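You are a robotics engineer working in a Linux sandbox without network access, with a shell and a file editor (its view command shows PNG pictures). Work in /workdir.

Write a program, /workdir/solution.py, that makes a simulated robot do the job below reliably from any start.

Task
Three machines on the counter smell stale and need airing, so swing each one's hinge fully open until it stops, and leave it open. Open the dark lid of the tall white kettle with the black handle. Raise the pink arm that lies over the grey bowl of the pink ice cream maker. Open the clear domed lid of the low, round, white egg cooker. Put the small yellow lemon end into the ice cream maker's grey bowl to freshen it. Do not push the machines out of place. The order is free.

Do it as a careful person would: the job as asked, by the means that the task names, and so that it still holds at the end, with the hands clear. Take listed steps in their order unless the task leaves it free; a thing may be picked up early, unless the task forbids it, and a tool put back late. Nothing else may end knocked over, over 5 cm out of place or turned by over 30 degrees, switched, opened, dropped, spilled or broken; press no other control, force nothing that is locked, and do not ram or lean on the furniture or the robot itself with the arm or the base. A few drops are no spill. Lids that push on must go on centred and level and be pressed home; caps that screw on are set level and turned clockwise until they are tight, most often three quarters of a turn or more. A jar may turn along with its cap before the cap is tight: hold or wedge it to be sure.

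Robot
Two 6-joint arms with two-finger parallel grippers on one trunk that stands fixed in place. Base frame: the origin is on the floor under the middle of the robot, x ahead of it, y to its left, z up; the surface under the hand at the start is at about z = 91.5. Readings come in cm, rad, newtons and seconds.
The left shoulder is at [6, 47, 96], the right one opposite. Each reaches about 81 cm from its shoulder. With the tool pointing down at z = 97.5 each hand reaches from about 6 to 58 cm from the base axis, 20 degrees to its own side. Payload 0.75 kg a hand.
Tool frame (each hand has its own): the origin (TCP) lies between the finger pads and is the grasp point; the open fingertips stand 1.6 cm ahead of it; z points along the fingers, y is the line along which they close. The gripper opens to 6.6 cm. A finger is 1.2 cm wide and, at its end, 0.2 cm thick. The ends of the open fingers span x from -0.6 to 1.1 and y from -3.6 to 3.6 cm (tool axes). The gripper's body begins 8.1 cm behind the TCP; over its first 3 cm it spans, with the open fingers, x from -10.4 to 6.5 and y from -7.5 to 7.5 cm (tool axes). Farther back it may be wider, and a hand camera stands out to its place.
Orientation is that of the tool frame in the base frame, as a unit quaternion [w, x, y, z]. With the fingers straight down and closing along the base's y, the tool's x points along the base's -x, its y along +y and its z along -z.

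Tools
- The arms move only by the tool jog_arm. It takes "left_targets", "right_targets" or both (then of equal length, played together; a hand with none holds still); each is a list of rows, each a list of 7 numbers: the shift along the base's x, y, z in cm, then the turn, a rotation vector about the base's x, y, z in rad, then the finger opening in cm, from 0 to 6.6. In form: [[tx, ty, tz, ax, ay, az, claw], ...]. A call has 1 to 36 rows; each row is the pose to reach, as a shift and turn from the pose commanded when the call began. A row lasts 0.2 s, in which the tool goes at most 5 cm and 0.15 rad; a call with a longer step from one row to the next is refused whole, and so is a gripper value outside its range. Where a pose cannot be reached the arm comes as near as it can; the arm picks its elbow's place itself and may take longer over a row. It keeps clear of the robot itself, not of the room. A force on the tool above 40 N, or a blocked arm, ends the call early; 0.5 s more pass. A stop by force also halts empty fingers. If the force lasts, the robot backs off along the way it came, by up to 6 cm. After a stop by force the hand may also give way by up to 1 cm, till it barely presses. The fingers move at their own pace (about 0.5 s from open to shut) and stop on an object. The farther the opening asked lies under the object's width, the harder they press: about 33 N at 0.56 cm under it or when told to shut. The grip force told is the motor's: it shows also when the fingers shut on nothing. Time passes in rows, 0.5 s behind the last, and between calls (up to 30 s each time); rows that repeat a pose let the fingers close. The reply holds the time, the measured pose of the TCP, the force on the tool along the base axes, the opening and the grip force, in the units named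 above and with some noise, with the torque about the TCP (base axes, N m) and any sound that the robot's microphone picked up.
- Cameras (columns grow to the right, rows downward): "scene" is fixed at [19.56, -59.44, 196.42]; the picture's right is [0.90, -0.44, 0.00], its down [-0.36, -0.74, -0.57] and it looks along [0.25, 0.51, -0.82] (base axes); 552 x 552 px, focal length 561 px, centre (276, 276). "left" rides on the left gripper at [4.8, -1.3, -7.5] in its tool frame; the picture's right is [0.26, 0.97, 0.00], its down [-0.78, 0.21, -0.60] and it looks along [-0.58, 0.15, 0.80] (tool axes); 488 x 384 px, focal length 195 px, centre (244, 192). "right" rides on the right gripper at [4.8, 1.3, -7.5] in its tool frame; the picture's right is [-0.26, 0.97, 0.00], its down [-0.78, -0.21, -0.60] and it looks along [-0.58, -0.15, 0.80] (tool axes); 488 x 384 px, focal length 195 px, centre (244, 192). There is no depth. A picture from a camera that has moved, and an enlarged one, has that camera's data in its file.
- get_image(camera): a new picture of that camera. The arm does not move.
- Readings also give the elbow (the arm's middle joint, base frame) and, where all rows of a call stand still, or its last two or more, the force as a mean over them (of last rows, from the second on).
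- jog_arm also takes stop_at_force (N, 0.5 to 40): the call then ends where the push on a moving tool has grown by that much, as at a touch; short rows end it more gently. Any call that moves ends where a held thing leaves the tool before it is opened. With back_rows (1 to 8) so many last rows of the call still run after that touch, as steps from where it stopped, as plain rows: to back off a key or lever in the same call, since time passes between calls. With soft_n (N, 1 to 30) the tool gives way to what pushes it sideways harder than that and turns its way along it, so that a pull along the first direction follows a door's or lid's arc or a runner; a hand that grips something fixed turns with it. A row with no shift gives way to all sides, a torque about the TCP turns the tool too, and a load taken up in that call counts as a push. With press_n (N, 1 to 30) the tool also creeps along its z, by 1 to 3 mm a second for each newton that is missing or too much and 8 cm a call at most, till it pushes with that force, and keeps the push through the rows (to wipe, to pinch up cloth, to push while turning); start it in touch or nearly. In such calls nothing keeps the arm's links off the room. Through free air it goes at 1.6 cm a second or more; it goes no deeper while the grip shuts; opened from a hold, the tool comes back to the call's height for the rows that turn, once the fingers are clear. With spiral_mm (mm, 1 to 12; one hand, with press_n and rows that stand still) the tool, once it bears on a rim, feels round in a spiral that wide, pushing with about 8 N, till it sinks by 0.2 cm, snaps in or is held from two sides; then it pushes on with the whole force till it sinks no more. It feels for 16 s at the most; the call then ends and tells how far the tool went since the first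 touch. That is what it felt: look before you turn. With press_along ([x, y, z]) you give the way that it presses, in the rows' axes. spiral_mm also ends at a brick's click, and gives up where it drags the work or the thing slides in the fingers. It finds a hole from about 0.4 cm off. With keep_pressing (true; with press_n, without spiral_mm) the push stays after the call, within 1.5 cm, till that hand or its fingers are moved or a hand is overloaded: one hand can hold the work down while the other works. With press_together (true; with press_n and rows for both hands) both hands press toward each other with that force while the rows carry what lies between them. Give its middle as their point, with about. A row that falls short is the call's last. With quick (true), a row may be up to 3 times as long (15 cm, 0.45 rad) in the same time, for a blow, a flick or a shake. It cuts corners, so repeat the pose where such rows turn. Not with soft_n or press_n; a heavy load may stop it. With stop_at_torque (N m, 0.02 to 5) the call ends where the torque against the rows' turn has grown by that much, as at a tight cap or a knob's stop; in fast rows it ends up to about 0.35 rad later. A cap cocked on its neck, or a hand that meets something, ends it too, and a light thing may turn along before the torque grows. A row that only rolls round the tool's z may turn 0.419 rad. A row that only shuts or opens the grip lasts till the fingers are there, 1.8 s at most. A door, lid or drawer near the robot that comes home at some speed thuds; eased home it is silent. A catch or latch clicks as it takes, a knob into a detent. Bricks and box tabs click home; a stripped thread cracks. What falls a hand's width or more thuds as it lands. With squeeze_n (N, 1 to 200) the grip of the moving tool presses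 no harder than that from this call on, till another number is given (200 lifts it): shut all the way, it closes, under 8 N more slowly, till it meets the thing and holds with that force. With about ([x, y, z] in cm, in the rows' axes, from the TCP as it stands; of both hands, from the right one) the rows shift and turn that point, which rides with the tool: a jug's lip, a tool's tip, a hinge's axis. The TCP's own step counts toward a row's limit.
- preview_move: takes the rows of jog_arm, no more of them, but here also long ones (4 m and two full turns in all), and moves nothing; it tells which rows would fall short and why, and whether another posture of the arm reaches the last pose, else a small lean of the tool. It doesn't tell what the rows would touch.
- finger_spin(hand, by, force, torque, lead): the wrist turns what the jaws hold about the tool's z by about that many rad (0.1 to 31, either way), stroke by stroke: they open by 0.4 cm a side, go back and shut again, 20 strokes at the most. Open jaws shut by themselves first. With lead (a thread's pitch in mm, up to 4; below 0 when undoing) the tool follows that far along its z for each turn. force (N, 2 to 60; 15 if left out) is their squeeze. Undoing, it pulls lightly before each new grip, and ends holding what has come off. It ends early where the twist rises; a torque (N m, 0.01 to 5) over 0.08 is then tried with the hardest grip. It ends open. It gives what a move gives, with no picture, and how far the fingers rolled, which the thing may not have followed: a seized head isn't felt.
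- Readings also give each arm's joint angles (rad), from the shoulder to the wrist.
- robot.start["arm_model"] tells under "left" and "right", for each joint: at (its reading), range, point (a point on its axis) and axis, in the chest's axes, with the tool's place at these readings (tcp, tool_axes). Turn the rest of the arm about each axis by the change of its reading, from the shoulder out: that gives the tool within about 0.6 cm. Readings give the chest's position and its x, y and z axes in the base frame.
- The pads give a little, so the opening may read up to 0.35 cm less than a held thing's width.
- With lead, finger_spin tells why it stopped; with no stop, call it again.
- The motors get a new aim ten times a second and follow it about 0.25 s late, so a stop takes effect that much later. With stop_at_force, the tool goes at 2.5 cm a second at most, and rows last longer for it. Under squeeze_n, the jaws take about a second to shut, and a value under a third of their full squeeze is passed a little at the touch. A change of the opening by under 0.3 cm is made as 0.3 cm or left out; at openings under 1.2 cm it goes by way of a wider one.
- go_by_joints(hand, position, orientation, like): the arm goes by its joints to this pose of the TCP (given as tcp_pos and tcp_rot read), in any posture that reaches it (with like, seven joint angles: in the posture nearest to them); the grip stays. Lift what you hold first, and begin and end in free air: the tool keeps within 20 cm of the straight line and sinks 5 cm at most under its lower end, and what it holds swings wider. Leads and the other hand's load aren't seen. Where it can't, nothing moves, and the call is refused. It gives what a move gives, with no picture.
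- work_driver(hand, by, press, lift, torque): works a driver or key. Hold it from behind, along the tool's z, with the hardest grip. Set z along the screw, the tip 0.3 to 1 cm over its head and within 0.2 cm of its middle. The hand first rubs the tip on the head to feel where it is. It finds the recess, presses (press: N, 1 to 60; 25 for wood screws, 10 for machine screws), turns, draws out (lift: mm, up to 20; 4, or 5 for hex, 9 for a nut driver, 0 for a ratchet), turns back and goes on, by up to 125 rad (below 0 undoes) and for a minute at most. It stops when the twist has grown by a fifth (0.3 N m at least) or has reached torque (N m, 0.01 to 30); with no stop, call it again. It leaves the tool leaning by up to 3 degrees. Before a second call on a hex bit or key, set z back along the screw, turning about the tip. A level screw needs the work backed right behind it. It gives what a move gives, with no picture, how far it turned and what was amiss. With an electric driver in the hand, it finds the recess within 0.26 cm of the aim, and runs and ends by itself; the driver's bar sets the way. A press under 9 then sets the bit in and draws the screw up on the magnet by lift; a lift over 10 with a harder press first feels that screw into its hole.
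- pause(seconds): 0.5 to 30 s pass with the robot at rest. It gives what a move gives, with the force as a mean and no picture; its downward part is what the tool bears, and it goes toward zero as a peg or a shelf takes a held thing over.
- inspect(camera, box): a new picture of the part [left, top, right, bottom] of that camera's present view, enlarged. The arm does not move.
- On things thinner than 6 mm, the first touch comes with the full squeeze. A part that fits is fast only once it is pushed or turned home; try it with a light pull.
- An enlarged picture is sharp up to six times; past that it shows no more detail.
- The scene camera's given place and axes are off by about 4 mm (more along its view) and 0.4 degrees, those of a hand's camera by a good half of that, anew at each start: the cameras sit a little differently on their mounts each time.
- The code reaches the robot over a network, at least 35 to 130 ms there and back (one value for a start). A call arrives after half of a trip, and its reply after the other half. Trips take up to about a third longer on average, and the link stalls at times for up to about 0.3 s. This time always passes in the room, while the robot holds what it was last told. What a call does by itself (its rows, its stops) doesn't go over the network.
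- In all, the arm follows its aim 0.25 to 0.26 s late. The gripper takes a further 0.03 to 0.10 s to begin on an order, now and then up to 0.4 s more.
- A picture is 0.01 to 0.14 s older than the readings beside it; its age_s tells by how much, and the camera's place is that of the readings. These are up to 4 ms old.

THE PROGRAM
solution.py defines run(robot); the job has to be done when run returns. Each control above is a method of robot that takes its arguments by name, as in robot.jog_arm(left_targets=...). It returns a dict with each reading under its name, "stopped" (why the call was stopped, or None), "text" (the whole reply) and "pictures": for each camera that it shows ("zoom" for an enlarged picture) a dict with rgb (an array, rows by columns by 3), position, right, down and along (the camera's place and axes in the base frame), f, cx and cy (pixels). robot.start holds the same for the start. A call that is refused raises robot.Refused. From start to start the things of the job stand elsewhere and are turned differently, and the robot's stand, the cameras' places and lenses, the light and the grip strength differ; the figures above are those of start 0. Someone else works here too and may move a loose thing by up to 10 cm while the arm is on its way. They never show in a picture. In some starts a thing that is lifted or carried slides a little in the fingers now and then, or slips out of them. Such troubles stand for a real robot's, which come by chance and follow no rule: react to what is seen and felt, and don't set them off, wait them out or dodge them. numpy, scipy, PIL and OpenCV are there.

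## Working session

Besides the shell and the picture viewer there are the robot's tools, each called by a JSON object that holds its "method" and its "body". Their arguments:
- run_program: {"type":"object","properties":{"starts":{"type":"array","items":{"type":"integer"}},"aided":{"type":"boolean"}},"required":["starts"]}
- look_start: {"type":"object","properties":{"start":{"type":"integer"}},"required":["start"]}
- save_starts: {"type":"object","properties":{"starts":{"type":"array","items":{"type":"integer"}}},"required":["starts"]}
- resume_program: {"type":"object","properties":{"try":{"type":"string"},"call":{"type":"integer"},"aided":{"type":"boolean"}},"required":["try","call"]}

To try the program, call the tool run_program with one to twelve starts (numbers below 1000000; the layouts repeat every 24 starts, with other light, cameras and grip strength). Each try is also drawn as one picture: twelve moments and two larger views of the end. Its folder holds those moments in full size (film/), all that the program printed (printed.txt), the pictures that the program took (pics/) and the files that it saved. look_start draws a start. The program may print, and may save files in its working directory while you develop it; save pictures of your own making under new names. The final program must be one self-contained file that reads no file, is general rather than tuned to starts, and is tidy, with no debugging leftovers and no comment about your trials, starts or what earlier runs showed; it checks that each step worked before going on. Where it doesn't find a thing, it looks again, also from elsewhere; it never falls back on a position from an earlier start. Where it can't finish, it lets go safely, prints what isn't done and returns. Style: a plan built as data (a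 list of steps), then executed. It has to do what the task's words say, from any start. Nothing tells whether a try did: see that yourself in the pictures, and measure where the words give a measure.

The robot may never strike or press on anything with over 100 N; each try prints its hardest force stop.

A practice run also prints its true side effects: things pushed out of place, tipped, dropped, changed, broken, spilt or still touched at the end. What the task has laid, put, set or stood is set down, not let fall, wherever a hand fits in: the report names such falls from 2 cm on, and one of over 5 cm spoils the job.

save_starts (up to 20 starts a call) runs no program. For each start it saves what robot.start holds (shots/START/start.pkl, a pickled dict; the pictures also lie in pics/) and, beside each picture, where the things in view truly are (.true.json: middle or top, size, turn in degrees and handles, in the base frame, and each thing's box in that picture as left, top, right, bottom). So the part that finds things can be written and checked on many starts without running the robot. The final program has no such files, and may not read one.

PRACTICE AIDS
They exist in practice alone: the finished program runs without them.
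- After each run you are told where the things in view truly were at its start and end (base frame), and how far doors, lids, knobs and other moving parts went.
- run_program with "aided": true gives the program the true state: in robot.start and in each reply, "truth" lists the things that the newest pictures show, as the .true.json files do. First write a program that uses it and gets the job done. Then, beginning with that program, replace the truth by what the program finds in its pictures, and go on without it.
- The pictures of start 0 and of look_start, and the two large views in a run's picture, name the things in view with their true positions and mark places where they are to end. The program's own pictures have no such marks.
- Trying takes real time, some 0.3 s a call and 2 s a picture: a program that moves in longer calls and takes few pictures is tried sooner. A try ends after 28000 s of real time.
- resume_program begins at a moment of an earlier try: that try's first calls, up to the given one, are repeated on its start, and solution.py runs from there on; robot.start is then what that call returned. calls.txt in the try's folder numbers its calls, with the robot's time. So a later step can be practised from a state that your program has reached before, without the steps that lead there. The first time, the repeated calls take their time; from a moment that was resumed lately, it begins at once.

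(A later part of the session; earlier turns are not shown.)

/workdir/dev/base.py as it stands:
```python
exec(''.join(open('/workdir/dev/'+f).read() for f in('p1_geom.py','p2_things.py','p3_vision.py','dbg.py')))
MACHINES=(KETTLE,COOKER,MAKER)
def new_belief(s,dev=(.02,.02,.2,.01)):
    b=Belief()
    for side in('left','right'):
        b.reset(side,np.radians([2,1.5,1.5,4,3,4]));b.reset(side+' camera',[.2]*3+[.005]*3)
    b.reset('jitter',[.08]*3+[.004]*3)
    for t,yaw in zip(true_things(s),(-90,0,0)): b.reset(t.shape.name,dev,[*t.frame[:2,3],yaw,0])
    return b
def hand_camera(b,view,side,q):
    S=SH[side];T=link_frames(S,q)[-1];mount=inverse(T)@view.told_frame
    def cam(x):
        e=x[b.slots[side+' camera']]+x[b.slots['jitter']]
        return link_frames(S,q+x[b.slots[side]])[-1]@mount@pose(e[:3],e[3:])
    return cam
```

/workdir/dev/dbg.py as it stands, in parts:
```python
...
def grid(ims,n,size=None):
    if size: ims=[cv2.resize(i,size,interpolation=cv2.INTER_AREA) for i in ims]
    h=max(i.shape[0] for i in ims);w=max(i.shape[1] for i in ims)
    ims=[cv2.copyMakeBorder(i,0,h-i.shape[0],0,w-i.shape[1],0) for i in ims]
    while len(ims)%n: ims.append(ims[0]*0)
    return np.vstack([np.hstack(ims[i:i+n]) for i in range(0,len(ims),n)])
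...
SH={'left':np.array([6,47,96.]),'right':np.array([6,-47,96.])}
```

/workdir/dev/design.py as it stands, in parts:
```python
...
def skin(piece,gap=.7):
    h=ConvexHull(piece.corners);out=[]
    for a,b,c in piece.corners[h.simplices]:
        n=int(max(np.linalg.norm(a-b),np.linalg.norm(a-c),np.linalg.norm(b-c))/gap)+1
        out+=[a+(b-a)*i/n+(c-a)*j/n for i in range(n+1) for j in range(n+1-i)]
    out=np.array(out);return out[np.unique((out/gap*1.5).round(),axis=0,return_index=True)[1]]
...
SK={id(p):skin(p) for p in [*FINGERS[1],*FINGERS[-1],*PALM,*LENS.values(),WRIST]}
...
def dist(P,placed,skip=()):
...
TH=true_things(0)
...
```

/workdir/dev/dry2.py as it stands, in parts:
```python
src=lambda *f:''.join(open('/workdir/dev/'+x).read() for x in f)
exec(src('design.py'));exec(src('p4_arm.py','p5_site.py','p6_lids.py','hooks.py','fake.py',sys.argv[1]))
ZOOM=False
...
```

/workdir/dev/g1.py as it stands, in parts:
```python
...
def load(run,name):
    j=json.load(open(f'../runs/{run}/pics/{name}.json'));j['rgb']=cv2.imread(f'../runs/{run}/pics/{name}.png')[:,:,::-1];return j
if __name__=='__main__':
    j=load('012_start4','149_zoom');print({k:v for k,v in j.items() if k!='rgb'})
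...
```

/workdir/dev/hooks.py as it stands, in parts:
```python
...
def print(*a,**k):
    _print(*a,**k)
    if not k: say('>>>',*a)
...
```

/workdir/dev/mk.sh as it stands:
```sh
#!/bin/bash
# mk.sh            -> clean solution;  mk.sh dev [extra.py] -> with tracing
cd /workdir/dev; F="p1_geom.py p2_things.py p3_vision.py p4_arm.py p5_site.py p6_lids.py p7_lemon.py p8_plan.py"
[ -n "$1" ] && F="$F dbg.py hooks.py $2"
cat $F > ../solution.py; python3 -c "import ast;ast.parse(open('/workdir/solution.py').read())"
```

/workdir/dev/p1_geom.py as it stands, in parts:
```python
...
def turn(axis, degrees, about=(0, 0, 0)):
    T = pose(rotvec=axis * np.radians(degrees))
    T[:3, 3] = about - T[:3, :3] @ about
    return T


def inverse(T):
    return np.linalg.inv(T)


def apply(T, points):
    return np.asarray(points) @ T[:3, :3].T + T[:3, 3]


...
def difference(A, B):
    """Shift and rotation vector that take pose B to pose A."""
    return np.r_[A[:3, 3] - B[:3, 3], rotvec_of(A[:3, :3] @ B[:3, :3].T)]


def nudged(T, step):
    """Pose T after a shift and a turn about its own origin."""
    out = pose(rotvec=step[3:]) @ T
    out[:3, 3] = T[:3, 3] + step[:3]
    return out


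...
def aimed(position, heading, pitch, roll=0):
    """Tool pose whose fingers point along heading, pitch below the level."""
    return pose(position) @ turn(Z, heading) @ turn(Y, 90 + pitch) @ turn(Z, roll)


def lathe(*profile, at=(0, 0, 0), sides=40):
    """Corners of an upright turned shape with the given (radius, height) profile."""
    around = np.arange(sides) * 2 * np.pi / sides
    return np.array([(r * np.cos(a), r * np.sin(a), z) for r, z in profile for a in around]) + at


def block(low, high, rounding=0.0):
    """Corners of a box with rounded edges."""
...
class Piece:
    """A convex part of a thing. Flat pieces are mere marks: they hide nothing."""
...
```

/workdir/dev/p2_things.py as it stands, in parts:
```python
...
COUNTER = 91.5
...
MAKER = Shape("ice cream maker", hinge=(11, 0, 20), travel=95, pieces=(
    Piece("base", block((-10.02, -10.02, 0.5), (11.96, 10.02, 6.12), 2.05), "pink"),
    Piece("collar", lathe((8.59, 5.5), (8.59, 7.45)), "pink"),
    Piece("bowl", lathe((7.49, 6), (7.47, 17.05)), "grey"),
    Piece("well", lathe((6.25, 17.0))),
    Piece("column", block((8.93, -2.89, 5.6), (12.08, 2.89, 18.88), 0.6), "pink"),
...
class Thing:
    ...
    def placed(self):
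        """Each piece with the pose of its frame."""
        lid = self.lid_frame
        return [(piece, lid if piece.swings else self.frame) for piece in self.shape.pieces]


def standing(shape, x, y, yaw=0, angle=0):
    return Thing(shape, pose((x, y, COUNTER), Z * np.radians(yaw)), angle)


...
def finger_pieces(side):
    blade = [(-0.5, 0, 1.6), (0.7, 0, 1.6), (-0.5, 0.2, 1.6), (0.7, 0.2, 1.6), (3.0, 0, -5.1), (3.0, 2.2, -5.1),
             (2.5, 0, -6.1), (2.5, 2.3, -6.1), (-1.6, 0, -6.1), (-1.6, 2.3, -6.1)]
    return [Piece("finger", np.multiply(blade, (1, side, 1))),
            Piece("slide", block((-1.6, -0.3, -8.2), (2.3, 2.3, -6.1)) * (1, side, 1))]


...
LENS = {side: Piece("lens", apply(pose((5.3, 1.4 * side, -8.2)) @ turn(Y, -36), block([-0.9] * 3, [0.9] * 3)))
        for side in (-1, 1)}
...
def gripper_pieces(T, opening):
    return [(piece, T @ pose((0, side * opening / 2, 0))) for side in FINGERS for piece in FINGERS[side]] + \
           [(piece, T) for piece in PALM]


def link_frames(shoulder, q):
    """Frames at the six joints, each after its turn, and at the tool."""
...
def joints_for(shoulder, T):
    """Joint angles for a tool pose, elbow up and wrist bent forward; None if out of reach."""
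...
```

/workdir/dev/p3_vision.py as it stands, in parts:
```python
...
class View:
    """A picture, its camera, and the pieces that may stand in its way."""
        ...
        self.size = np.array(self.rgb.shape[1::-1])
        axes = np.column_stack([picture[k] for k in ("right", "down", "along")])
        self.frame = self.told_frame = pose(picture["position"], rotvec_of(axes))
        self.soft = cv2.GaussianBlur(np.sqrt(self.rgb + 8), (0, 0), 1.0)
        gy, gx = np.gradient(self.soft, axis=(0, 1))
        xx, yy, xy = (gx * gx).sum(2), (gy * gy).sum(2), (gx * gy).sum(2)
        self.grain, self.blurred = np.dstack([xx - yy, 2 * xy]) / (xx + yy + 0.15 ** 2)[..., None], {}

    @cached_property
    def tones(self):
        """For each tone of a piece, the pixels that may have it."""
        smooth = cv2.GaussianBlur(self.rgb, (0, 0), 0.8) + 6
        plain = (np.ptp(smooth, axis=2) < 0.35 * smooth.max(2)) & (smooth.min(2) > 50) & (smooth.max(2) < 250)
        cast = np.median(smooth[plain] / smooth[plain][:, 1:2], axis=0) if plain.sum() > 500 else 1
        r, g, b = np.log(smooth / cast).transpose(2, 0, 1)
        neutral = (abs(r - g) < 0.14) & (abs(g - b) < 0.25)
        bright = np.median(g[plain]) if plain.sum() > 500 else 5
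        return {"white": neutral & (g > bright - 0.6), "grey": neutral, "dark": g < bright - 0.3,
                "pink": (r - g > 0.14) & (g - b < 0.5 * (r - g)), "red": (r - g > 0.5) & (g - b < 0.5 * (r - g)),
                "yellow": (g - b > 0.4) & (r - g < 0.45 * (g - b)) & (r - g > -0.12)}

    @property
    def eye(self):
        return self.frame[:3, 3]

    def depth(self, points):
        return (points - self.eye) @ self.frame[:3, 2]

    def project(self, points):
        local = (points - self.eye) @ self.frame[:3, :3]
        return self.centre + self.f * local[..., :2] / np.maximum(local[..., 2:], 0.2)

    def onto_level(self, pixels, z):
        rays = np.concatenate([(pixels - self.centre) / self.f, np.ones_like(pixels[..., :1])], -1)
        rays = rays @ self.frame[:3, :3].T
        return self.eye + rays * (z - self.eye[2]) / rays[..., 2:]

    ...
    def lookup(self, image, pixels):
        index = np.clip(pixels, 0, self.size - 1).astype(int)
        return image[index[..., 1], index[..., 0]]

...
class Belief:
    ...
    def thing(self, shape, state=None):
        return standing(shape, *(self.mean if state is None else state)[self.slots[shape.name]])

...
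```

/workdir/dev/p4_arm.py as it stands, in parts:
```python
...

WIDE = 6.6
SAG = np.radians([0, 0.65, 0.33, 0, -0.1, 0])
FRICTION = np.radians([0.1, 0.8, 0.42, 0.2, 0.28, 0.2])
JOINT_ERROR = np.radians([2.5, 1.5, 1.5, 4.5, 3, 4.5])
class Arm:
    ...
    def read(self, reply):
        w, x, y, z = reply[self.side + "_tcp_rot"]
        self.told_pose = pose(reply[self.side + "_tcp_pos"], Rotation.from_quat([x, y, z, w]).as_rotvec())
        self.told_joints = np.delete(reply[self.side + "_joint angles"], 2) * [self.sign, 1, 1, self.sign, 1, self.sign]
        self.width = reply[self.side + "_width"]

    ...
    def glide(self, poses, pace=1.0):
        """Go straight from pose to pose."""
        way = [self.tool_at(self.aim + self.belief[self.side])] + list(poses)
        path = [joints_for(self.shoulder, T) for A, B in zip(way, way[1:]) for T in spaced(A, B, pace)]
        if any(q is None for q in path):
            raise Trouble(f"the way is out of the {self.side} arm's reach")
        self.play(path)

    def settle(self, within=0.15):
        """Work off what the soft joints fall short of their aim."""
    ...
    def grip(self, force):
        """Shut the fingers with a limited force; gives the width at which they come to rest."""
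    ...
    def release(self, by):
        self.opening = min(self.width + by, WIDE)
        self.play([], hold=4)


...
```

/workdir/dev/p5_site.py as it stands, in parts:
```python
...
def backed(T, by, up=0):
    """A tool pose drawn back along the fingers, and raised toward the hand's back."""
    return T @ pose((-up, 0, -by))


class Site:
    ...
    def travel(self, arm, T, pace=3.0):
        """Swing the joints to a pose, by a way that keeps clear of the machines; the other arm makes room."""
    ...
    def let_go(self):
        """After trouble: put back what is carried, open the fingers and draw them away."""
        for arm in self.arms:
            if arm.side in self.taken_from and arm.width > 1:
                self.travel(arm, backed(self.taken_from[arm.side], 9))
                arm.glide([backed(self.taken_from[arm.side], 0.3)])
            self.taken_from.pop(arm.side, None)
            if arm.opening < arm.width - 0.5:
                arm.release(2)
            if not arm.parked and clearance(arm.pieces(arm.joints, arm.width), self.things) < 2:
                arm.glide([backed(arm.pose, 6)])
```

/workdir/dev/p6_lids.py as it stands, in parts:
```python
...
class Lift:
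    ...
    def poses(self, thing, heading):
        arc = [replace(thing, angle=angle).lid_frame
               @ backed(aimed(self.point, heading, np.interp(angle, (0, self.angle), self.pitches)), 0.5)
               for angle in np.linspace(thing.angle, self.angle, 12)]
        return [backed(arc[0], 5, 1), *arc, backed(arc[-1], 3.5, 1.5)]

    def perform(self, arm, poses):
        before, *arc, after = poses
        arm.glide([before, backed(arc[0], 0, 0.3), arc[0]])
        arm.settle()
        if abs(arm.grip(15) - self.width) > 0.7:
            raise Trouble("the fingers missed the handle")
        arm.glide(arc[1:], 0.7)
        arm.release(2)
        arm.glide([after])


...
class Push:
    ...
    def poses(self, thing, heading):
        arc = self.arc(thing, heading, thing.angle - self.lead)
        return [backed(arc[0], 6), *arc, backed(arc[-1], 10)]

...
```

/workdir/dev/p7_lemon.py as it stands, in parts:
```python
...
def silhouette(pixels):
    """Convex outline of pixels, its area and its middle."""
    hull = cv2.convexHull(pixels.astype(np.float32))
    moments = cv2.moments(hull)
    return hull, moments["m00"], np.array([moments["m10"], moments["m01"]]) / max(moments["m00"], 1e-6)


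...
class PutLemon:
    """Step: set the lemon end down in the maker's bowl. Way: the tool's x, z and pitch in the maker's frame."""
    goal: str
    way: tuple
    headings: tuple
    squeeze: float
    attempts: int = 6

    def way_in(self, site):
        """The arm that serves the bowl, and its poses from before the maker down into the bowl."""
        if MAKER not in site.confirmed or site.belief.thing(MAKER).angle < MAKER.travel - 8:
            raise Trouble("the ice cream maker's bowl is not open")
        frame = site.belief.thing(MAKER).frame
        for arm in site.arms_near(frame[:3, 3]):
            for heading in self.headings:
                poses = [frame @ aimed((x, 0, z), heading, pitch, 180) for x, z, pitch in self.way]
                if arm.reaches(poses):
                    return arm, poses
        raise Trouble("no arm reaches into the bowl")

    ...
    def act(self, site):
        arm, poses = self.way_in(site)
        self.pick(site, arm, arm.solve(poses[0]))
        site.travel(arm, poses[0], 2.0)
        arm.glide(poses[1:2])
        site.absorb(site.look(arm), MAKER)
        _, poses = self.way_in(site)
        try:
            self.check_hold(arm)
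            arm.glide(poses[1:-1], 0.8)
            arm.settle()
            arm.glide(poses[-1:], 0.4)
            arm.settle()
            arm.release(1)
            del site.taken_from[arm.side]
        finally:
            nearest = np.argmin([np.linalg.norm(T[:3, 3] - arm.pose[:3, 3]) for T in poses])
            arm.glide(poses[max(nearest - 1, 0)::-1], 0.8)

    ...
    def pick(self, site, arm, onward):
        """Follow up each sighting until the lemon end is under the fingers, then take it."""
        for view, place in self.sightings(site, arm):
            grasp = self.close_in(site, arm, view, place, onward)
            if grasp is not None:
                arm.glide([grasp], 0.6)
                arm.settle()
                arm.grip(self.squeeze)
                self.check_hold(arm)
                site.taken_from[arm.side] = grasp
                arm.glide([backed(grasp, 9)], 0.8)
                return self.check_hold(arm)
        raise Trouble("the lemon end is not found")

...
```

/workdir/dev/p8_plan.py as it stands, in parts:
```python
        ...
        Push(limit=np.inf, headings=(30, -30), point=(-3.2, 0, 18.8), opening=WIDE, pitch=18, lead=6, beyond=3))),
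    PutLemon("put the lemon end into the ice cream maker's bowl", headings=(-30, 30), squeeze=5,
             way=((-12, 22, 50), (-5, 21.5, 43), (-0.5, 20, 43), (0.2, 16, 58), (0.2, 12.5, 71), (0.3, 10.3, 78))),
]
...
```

View /tmp/a.png

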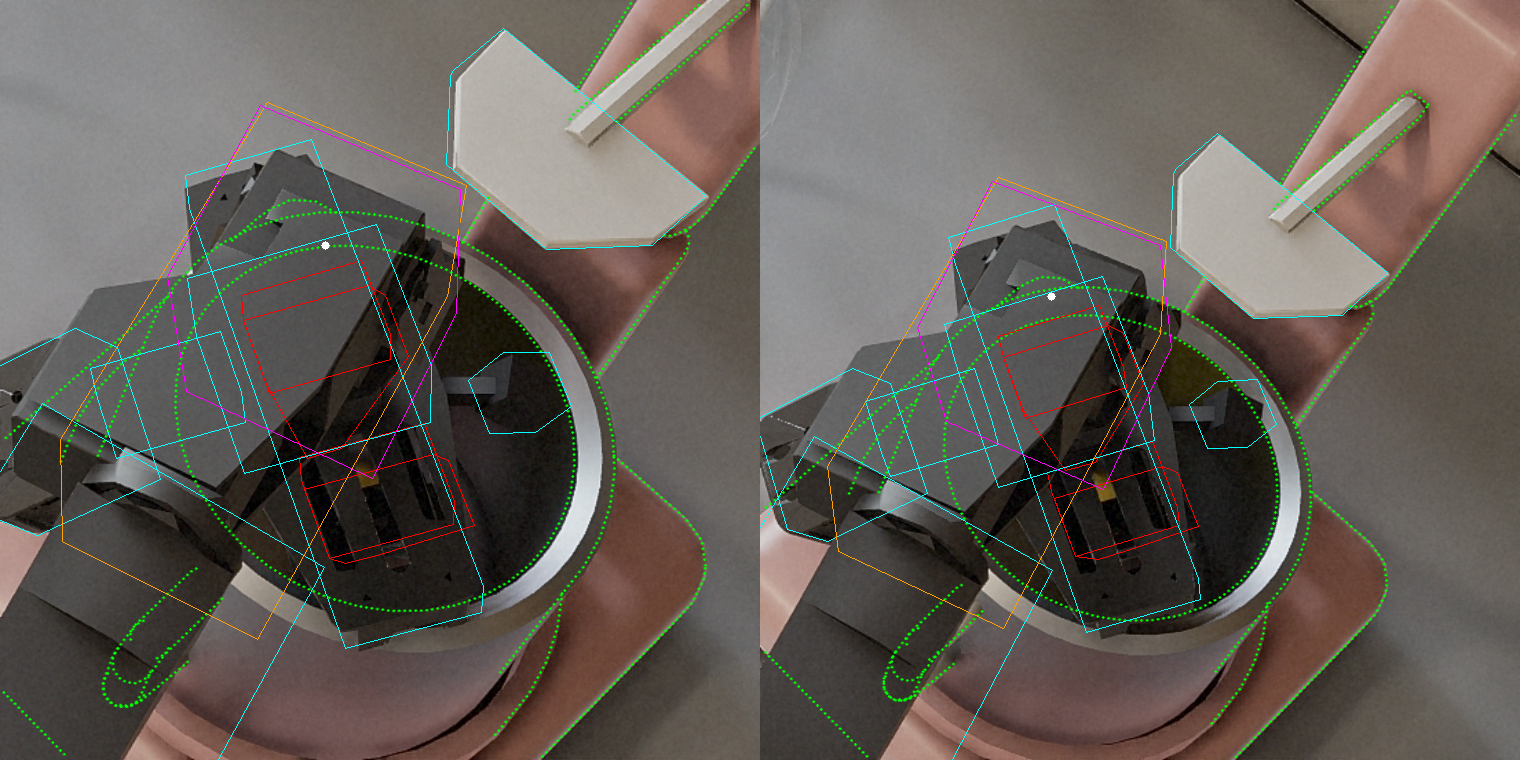

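```bash
cd /workdir/dev && python3 - <<'EOF'
import re
s=open('p2_things.py').read()
s=s.replace('''(2.5, 0, -6.1), (2.5, 2.3, -6.1), (-1.6, 0, -6.1), (-1.6, 2.3, -6.1)]''','''(2.5, 0, -6.1), (2.5, 2.3, -6.1), (-3.4, 0, -5.8), (-3.4, 2.1, -5.8)]''')
s=s.replace('block((-1.6, -0.3, -8.2), (2.3, 2.3, -6.1))','block((-2.6, -0.3, -8.2), (2.3, 2.2, -6.1))')
open('p2_things.py','w').write(s)
EOF
cat > d8.py <<'EOF'
exec(open('design.py').read())
m=replace(TH[2],angle=95)
WR=[Piece('w1',block((-1.5,-2.5,-1.5),(3.3,2.5,1.5))),Piece('w2',block((3.0,-2,-3.5),(7,2,3.5)))];FA=Piece('fa',block((-10,-2.3,-1.8),(1.5,2.3,1.8)))
for p in WR+[FA]: SK[id(p)]=skin(p)
PEEL=lathe((2, 0), (1.85, 0.7), (1.35, 1.5), (0.45, 2.2), sides=24)*(1,1,-1)+(0.1,0,2.0)
def marg(T,w=3.7,mm=m):
    q=joints_for(SH['right'],T);fr=link_frames(SH['right'],q);pl=mm.placed()
    out={}
    G=gripper_pieces(T,w)+[(LENS[1],T)]
    out['fing']=dist(np.vstack([apply(F,SK[id(p)]) for p,F in G if p.name in('finger','slide')]),pl)
    out['body']=dist(np.vstack([apply(F,SK[id(p)]) for p,F in G if p.name not in('finger','slide')]),pl)
    out['lemon']=dist(apply(T,PEEL),pl,('base','collar'))
    out['wrist']=dist(np.vstack([apply(fr[4],SK[id(p)]) for p in WR]+[apply(fr[3],SK[id(FA)])]),pl)
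    return out,np.degrees(q).round()
DISC_ON=False
if __name__=='__main__':
  for x,y,z,p in((.2,.04,12.66,72.4),(-.78,.11,13.72,72.4),(.31,.27,13.21,71.5),(.2,-.31,13.26,63.7),(.61,.16,12.66,72.6),(.12,-.05,11.59,75.5),(.96,0,10.74,72.1),(.3,-.97,10.71,71.9),(-.82,.09,10.14,81.1),(-.8,0,15,81)):
    print((x,y,z,p),marg(m.frame@aimed((x,y,z),-30,p,180))[0])
  for h in(-30,-18):
    print(h)
    W=[m.frame@turn(Z,h)@aimed((f,0,z),0,p,180) for f,z,p in((-12,22,50),(-5,21.5,43),(-.5,20,43),(1.6,16,54),(2,13,65),(2,10.9,72))]
    for A,B in zip(W,W[1:]):
        for T in(nudged(A,difference(B,A)/2),B): print(apply(inverse(m.frame),T[:3,3]),*marg(T))
EOF
OMP_NUM_THREADS=1 python3 d8.py
```

```text
(0.2, 0.04, 12.66, 72.4) {'fing': (0.16, 'bowl'), 'body': (2.72, 'bowl'), 'lemon': (3.53, 'bowl'), 'wrist': (1.86, 'blade')}
(-0.78, 0.11, 13.72, 72.4) {'fing': (0.19, 'bowl'), 'body': (3.31, 'blade'), 'lemon': (4.01, 'bowl'), 'wrist': (1.12, 'blade')}
(0.31, 0.27, 13.21, 71.5) {'fing': (0.15, 'bowl'), 'body': (3.19, 'bowl'), 'lemon': (3.44, 'bowl'), 'wrist': (1.35, 'blade')}
(0.2, -0.31, 13.26, 63.7) {'fing': (-0.05, 'bowl'), 'body': (2.55, 'bowl'), 'lemon': (3.19, 'bowl'), 'wrist': (2.27, 'blade')}
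(0.61, 0.16, 12.66, 72.6) {'fing': (0.18, 'bowl'), 'body': (2.73, 'bowl'), 'lemon': (3.15, 'bowl'), 'wrist': (1.77, 'blade')}
(0.12, -0.05, 11.59, 75.5) {'fing': (0.21, 'bowl'), 'body': (1.88, 'bowl'), 'lemon': (3.64, 'bowl'), 'wrist': (1.68, 'blade')}
(0.96, 0, 10.74, 72.1) {'fing': (0.2, 'bowl'), 'body': (0.77, 'bowl'), 'lemon': (2.78, 'bowl'), 'wrist': (1.91, 'blade')}
(0.3, -0.97, 10.71, 71.9) {'fing': (-0.02, 'bowl'), 'body': (0.73, 'bowl'), 'lemon': (2.76, 'bowl'), 'wrist': (2.47, 'blade')}
(-0.82, 0.09, 10.14, 81.1) {'fing': (-0.29, 'bowl'), 'body': (0.8, 'bowl'), 'lemon': (3.83, 'bowl'), 'wrist': (1.17, 'blade')}
(-0.8, 0, 15, 81) {'fing': (1.11, 'bowl'), 'body': (1.67, 'blade'), 'lemon': (3.82, 'bowl'), 'wrist': (-0.13, 'blade')}
-30
[-7.36  4.25 21.75] {'fing': (3.25, 'bowl'), 'body': (99, ''), 'lemon': (1.99, 'bowl'), 'wrist': (99, '')} [  35.   -2.   89.  -40.   75. -111.]
[-4.33  2.5  21.5 ] {'fing': (3.04, 'bowl'), 'body': (99, ''), 'lemon': (1.75, 'bowl'), 'wrist': (99, '')} [  31.    1.   88.  -43.   70. -111.]
[-2.38  1.38 20.75] {'fing': (2.78, 'bowl'), 'body': (3.3, 'blade'), 'lemon': (3.06, 'bowl'), 'wrist': (99, '')} [  28.    3.   87.  -42.   68. -113.]
[-0.43  0.25 20.  ] {'fing': (2.76, 'bowl'), 'body': (1.75, 'blade'), 'lemon': (3.85, 'bowl'), 'wrist': (99, '')} [  25.    5.   85.  -42.   65. -115.]
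[ 0.48 -0.27 18.  ] {'fing': (1.88, 'bowl'), 'body': (3.24, 'blade'), 'lemon': (2.85, 'bowl'), 'wrist': (4.15, 'blade')} [  23.    8.   83.  -35.   66. -119.]
[ 1.39 -0.8  16.  ] {'fing': (1.29, 'bowl'), 'body': (3.47, 'blade'), 'lemon': (1.83, 'bowl'), 'wrist': (2.6, 'blade')} [  20.   11.   80.  -29.   67. -124.]
[ 1.56 -0.9  14.5 ] {'fing': (0.77, 'bowl'), 'body': (2.82, 'bowl'), 'lemon': (1.68, 'bowl'), 'wrist': (2.0, 'blade')} [  18.   14.   77.  -24.   69. -127.]
[ 1.73 -1.   13.  ] {'fing': (1.0, 'bowl'), 'body': (2.35, 'bowl'), 'lemon': (1.55, 'bowl'), 'wrist': (1.91, 'blade')} [  16.   16.   75.  -19.   72. -131.]
[ 1.73 -1.   11.95] {'fing': (1.16, 'bowl'), 'body': (1.68, 'bowl'), 'lemon': (1.61, 'bowl'), 'wrist': (1.77, 'blade')} [  15.   18.   73.  -16.   74. -133.]
[ 1.73 -1.   10.9 ] {'fing': (1.09, 'bowl'), 'body': (0.92, 'bowl'), 'lemon': (1.68, 'bowl'), 'wrist': (1.28, 'blade')} [  14.   20.   72.  -13.   76. -134.]
-18
[-8.08  2.63 21.75] {'fing': (3.25, 'bowl'), 'body': (99, ''), 'lemon': (1.99, 'bowl'), 'wrist': (99, '')} [  31.   -9.   97.  -35.   65. -124.]
[-4.76  1.55 21.5 ] {'fing': (3.04, 'bowl'), 'body': (99, ''), 'lemon': (1.75, 'bowl'), 'wrist': (99, '')} [  27.   -6.   95.  -37.   59. -124.]
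[-2.62  0.85 20.75] {'fing': (2.78, 'bowl'), 'body': (3.55, 'blade'), 'lemon': (3.06, 'bowl'), 'wrist': (99, '')} [  25.   -3.   93.  -36.   57. -126.]
[-0.48  0.15 20.  ] {'fing': (2.76, 'bowl'), 'body': (1.84, 'blade'), 'lemon': (3.85, 'bowl'), 'wrist': (99, '')} [  22.    1.   91.  -35.   55. -128.]
[ 0.52 -0.17 18.  ] {'fing': (1.88, 'bowl'), 'body': (3.23, 'blade'), 'lemon': (2.85, 'bowl'), 'wrist': (4.14, 'blade')} [  20.    4.   88.  -29.   57. -133.]
[ 1.52 -0.49 16.  ] {'fing': (1.29, 'bowl'), 'body': (3.2, 'handle'), 'lemon': (1.83, 'bowl'), 'wrist': (2.54, 'blade')} [  18.    8.   84.  -23.   59. -138.]
[ 1.71 -0.56 14.5 ] {'fing': (0.77, 'bowl'), 'body': (2.77, 'handle'), 'lemon': (1.68, 'bowl'), 'wrist': (2.04, 'blade')} [  16.   11.   81.  -19.   63. -141.]
[ 1.9  -0.62 13.  ] {'fing': (1.0, 'bowl'), 'body': (2.23, 'handle'), 'lemon': (1.55, 'bowl'), 'wrist': (1.86, 'blade')} [  15.   14.   77.  -14.   67. -144.]
[ 1.9  -0.62 11.95] {'fing': (1.16, 'bowl'), 'body': (1.68, 'bowl'), 'lemon': (1.61, 'bowl'), 'wrist': (2.22, 'blade')} [  14.   16.   75.  -12.   70. -146.]
[ 1.9  -0.62 10.9 ] {'fing': (1.09, 'bowl'), 'body': (0.92, 'bowl'), 'lemon': (1.68, 'bowl'), 'wrist': (1.6, 'blade')} [  13.   19.   74.  -10.   73. -147.]
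```

```bash
cd /workdir/dev && cat > g4.py <<'EOF'
exec(open('base.py').read())
L=pickle.load(open(f'../runs/{sys.argv[1]}/log.pkl','rb'));ims=[];ms=[]
for n in map(int,sys.argv[2:]):
    v=View(L[n]['p']);im=(255*(v.rgb[:,:,::-1]/255.)**.55).astype(np.uint8);m=im.copy();m[v.tones['yellow']]=(0,0,255);ims.append(im);ms.append(m)
    y=v.tones['yellow'];print(n,y.sum(),np.median(v.rgb[y],axis=0) if y.any() else 0)
cv2.imwrite('/tmp/a.png',grid(ims+ms,len(ims)))
EOF
python3 g4.py 012_start4 14 23 21
```

```text
14 717 [143. 119.  37.]
23 515 [27. 18.  4.]
21 2931 [133. 104.  27.]
```

View /tmp/a.png

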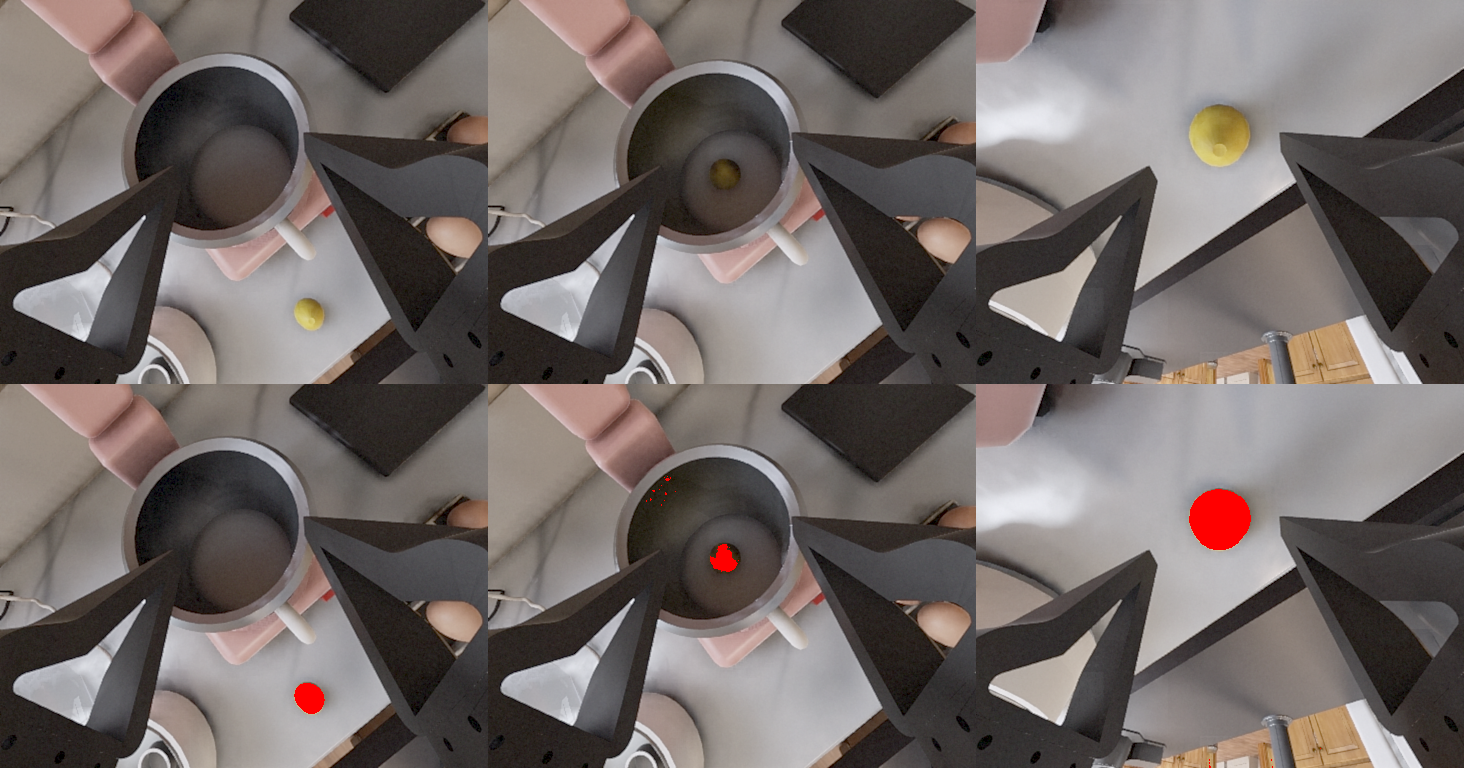

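```bash
cd /workdir/dev && python3 - <<'EOF'
def sub(f,a,b):
    s=open(f).read();assert s.count(a)==1,(f,a,s.count(a));open(f,'w').write(s.replace(a,b))
sub('p3_vision.py','''    @cached_property
    def tones(self):
        """For each tone of a piece, the pixels that may have it."""
        smooth = cv2.GaussianBlur(self.rgb, (0, 0), 0.8) + 6
        plain = (np.ptp(smooth, axis=2) < 0.35 * smooth.max(2)) & (smooth.min(2) > 50) & (smooth.max(2) < 250)
        cast = np.median(smooth[plain] / smooth[plain][:, 1:2], axis=0) if plain.sum() > 500 else 1
        r, g, b = np.log(smooth / cast).transpose(2, 0, 1)
        neutral = (abs(r - g) < 0.14) & (abs(g - b) < 0.25)
        bright = np.median(g[plain]) if plain.sum() > 500 else 5
        return {"white": neutral & (g > bright - 0.6), "grey": neutral, "dark": g < bright - 0.3,
''','''    @cached_property
    def shades(self):
        """Logarithms of red, green and blue, relative to those of the picture's plain surfaces."""
        smooth = cv2.GaussianBlur(self.rgb, (0, 0), 0.8) + 6
        plain = smooth[(np.ptp(smooth, axis=2) < 0.35 * smooth.max(2)) & (smooth.min(2) > 50) & (smooth.max(2) < 250)]
        white = np.median(plain / plain[:, 1:2], axis=0) * np.median(plain[:, 1]) if len(plain) > 500 else 150
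        return np.log(smooth / white).transpose(2, 0, 1)

    @cached_property
    def tones(self):
        """For each tone of a piece, the pixels that may have it."""
        r, g, b = self.shades
        neutral = (abs(r - g) < 0.14) & (abs(g - b) < 0.25)
        return {"white": neutral & (g > -0.6), "grey": neutral, "dark": g < -0.3,
''')
sub('p7_lemon.py','''Way: the tool's x, z and pitch in the maker's frame."""''','''Way: the tool's reach past the bowl's axis, height and pitch."""''')
sub('p7_lemon.py','''poses = [frame @ aimed((x, 0, z), heading, pitch, 180) for x, z, pitch in self.way]''','''poses = [frame @ turn(Z, heading) @ aimed((x, 0, z), 0, pitch, 180) for x, z, pitch in self.way]''')
sub('p7_lemon.py','''        frame = site.belief.thing(MAKER).frame
        yellow = np.argwhere(view.tones["yellow"])[:, ::-1] + 0.5
        inside = [np.linalg.norm(view.onto_level(yellow, COUNTER + z)[:, :2] - frame[:2, 3], axis=1) < 6 for z in (8.2, 17)]
        return np.all(inside, axis=0).sum() > 0.25 * silhouette(view.project(apply(frame, PEEL + 7.2 * Z)))[1]
''','''        _, green, blue = view.shades
        floor = view.project(apply(site.belief.thing(MAKER).frame, BOWL_FLOOR))
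        yellowness = view.lookup(cv2.blur(green - blue, (5, 5)), floor)
        return np.mean(yellowness > np.median(yellowness) + 0.25) > 0.035
''')
sub('p7_lemon.py','''sides=24)
''','''sides=24)
BOWL_FLOOR = [(x, y, 8.3) for x, y in product(np.arange(-6, 6, 0.4), repeat=2) if np.hypot(x, y) < 5.3]
''')
sub('p7_lemon.py','''            arm.glide(poses[1:-1], 0.8)
            arm.settle()
            arm.glide(poses[-1:], 0.4)
            arm.settle()
            arm.release(1)
''','''            arm.glide(poses[1:-2], 0.8)
            arm.settle()
            arm.glide(poses[-2:], 0.5)
            arm.release(1)
''')
sub('p8_plan.py','''headings=(-30, 30), squeeze=5,
             way=((-12, 22, 50), (-5, 21.5, 43), (-0.5, 20, 43), (0.2, 16, 58), (0.2, 12.5, 71), (0.3, 10.3, 78))),''','''headings=(-20, -35, 35),
             way=((-12.5, 22, 50), (-5, 21.5, 43), (-0.5, 20, 43), (1.8, 16.5, 56), (2, 13.5, 66), (2, 11, 72))),''')
sub('p7_lemon.py','''    squeeze: float
''','')
sub('p7_lemon.py','arm.grip(self.squeeze)','arm.grip(GENTLE)')
sub('p6_lids.py','arm.grip(15)','arm.grip(FIRM)')
sub('p4_arm.py','''WIDE = 6.6
''','''WIDE = 6.6
GENTLE, FIRM = 5, 15
''')
sub('p5_site.py','''            if arm.side in self.taken_from and arm.width > 1:
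                self.travel(arm, backed(self.taken_from[arm.side], 9))
                arm.glide([backed(self.taken_from[arm.side], 0.3)])
            self.taken_from.pop(arm.side, None)
            if arm.opening < arm.width - 0.5:
                arm.release(2)
''','''            grasp = self.taken_from.pop(arm.side, None)
            if grasp is not None and arm.grip(GENTLE) > 1.5:
                self.travel(arm, backed(grasp, 9))
                arm.glide([backed(grasp, 0.5)])
                arm.release(2)
                arm.glide([backed(grasp, 9)])
            if arm.opening < arm.width - 0.5:
                arm.release(2)
''')
sub('d8.py','((-12,22,50),(-5,21.5,43),(-.5,20,43),(1.6,16,54),(2,13,65),(2,10.9,72))','((-12.5, 22, 50), (-5, 21.5, 43), (-0.5, 20, 43), (1.8, 16.5, 56), (2, 13.5, 66), (2, 11, 72))')
sub('d8.py','(-30,-18)','(-20,)')
EOF
OMP_NUM_THREADS=1 python3 d8.py | tail -10
cat > g5.py <<'EOF'
exec(open('base.py').read())
BOWL_FLOOR = [(x, y, 8.3) for x, y in product(np.arange(-6, 6, 0.4), repeat=2) if np.hypot(x, y) < 5.3]
L=pickle.load(open(f'../runs/{sys.argv[1]}/log.pkl','rb'))
for n in map(int,sys.argv[2:]):
    e=L[n];v=View(e['p']);v.frame=e['frame'];_,g,b=v.shades
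    y=v.lookup(cv2.blur(g-b,(5,5)),v.project(apply(standing(MAKER,*e['after'][e['slots'][MAKER.name]]).frame,BOWL_FLOOR)))
    print(n,np.percentile(y-np.median(y),[90,96.5,100]),np.mean(y>np.median(y)+.25))
EOF
python3 g5.py 012_start4 14 18 23
```

```text
[-8.22  2.99 21.75] {'fing': (3.25, 'bowl'), 'body': (99, ''), 'lemon': (1.99, 'bowl'), 'wrist': (99, '')} [  32.   -8.   96.  -36.   67. -121.]
[-4.7   1.71 21.5 ] {'fing': (3.04, 'bowl'), 'body': (99, ''), 'lemon': (1.75, 'bowl'), 'wrist': (99, '')} [  28.   -5.   94.  -38.   61. -122.]
[-2.58  0.94 20.75] {'fing': (2.78, 'bowl'), 'body': (3.52, 'blade'), 'lemon': (3.06, 'bowl'), 'wrist': (99, '')} [  25.   -2.   92.  -38.   59. -124.]
[-0.47  0.17 20.  ] {'fing': (2.76, 'bowl'), 'body': (1.83, 'blade'), 'lemon': (3.85, 'bowl'), 'wrist': (99, '')} [  23.    1.   90.  -37.   56. -125.]
[ 0.61 -0.22 18.25] {'fing': (2.09, 'bowl'), 'body': (2.95, 'blade'), 'lemon': (2.75, 'bowl'), 'wrist': (3.77, 'blade')} [  20.    5.   85.  -29.   60. -132.]
[ 1.69 -0.62 16.5 ] {'fing': (1.65, 'bowl'), 'body': (2.88, 'blade'), 'lemon': (1.64, 'bowl'), 'wrist': (1.89, 'blade')} [  17.   10.   80.  -22.   64. -137.]
[ 1.79 -0.65 15.  ] {'fing': (1.22, 'bowl'), 'body': (2.87, 'blade'), 'lemon': (1.59, 'bowl'), 'wrist': (1.48, 'blade')} [  16.   12.   78.  -18.   67. -140.]
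[ 1.88 -0.68 13.5 ] {'fing': (1.05, 'bowl'), 'body': (2.57, 'bowl'), 'lemon': (1.57, 'bowl'), 'wrist': (1.28, 'blade')} [  15.   15.   75.  -14.   70. -143.]
[ 1.88 -0.68 12.25] {'fing': (1.18, 'bowl'), 'body': (2.02, 'bowl'), 'lemon': (1.62, 'bowl'), 'wrist': (2.01, 'blade')} [  14.   17.   74.  -12.   72. -144.]
[ 1.88 -0.68 11.  ] {'fing': (1.09, 'bowl'), 'body': (1.02, 'bowl'), 'lemon': (1.68, 'bowl'), 'wrist': (1.56, 'blade')} [  13.   19.   73.  -10.   73. -145.]
14 [0.1  0.12 0.15] 0.0
18 [0.11 0.13 0.16] 0.0
23 [0.34 0.77 0.92] 0.12115732368896925
```

```bash
cd /workdir/dev && sed -i 's/np.median(yellowness) + 0.25/np.median(yellowness) + 0.3/' p7_lemon.py && ./mk.sh dev
```

```text
(no output)
```

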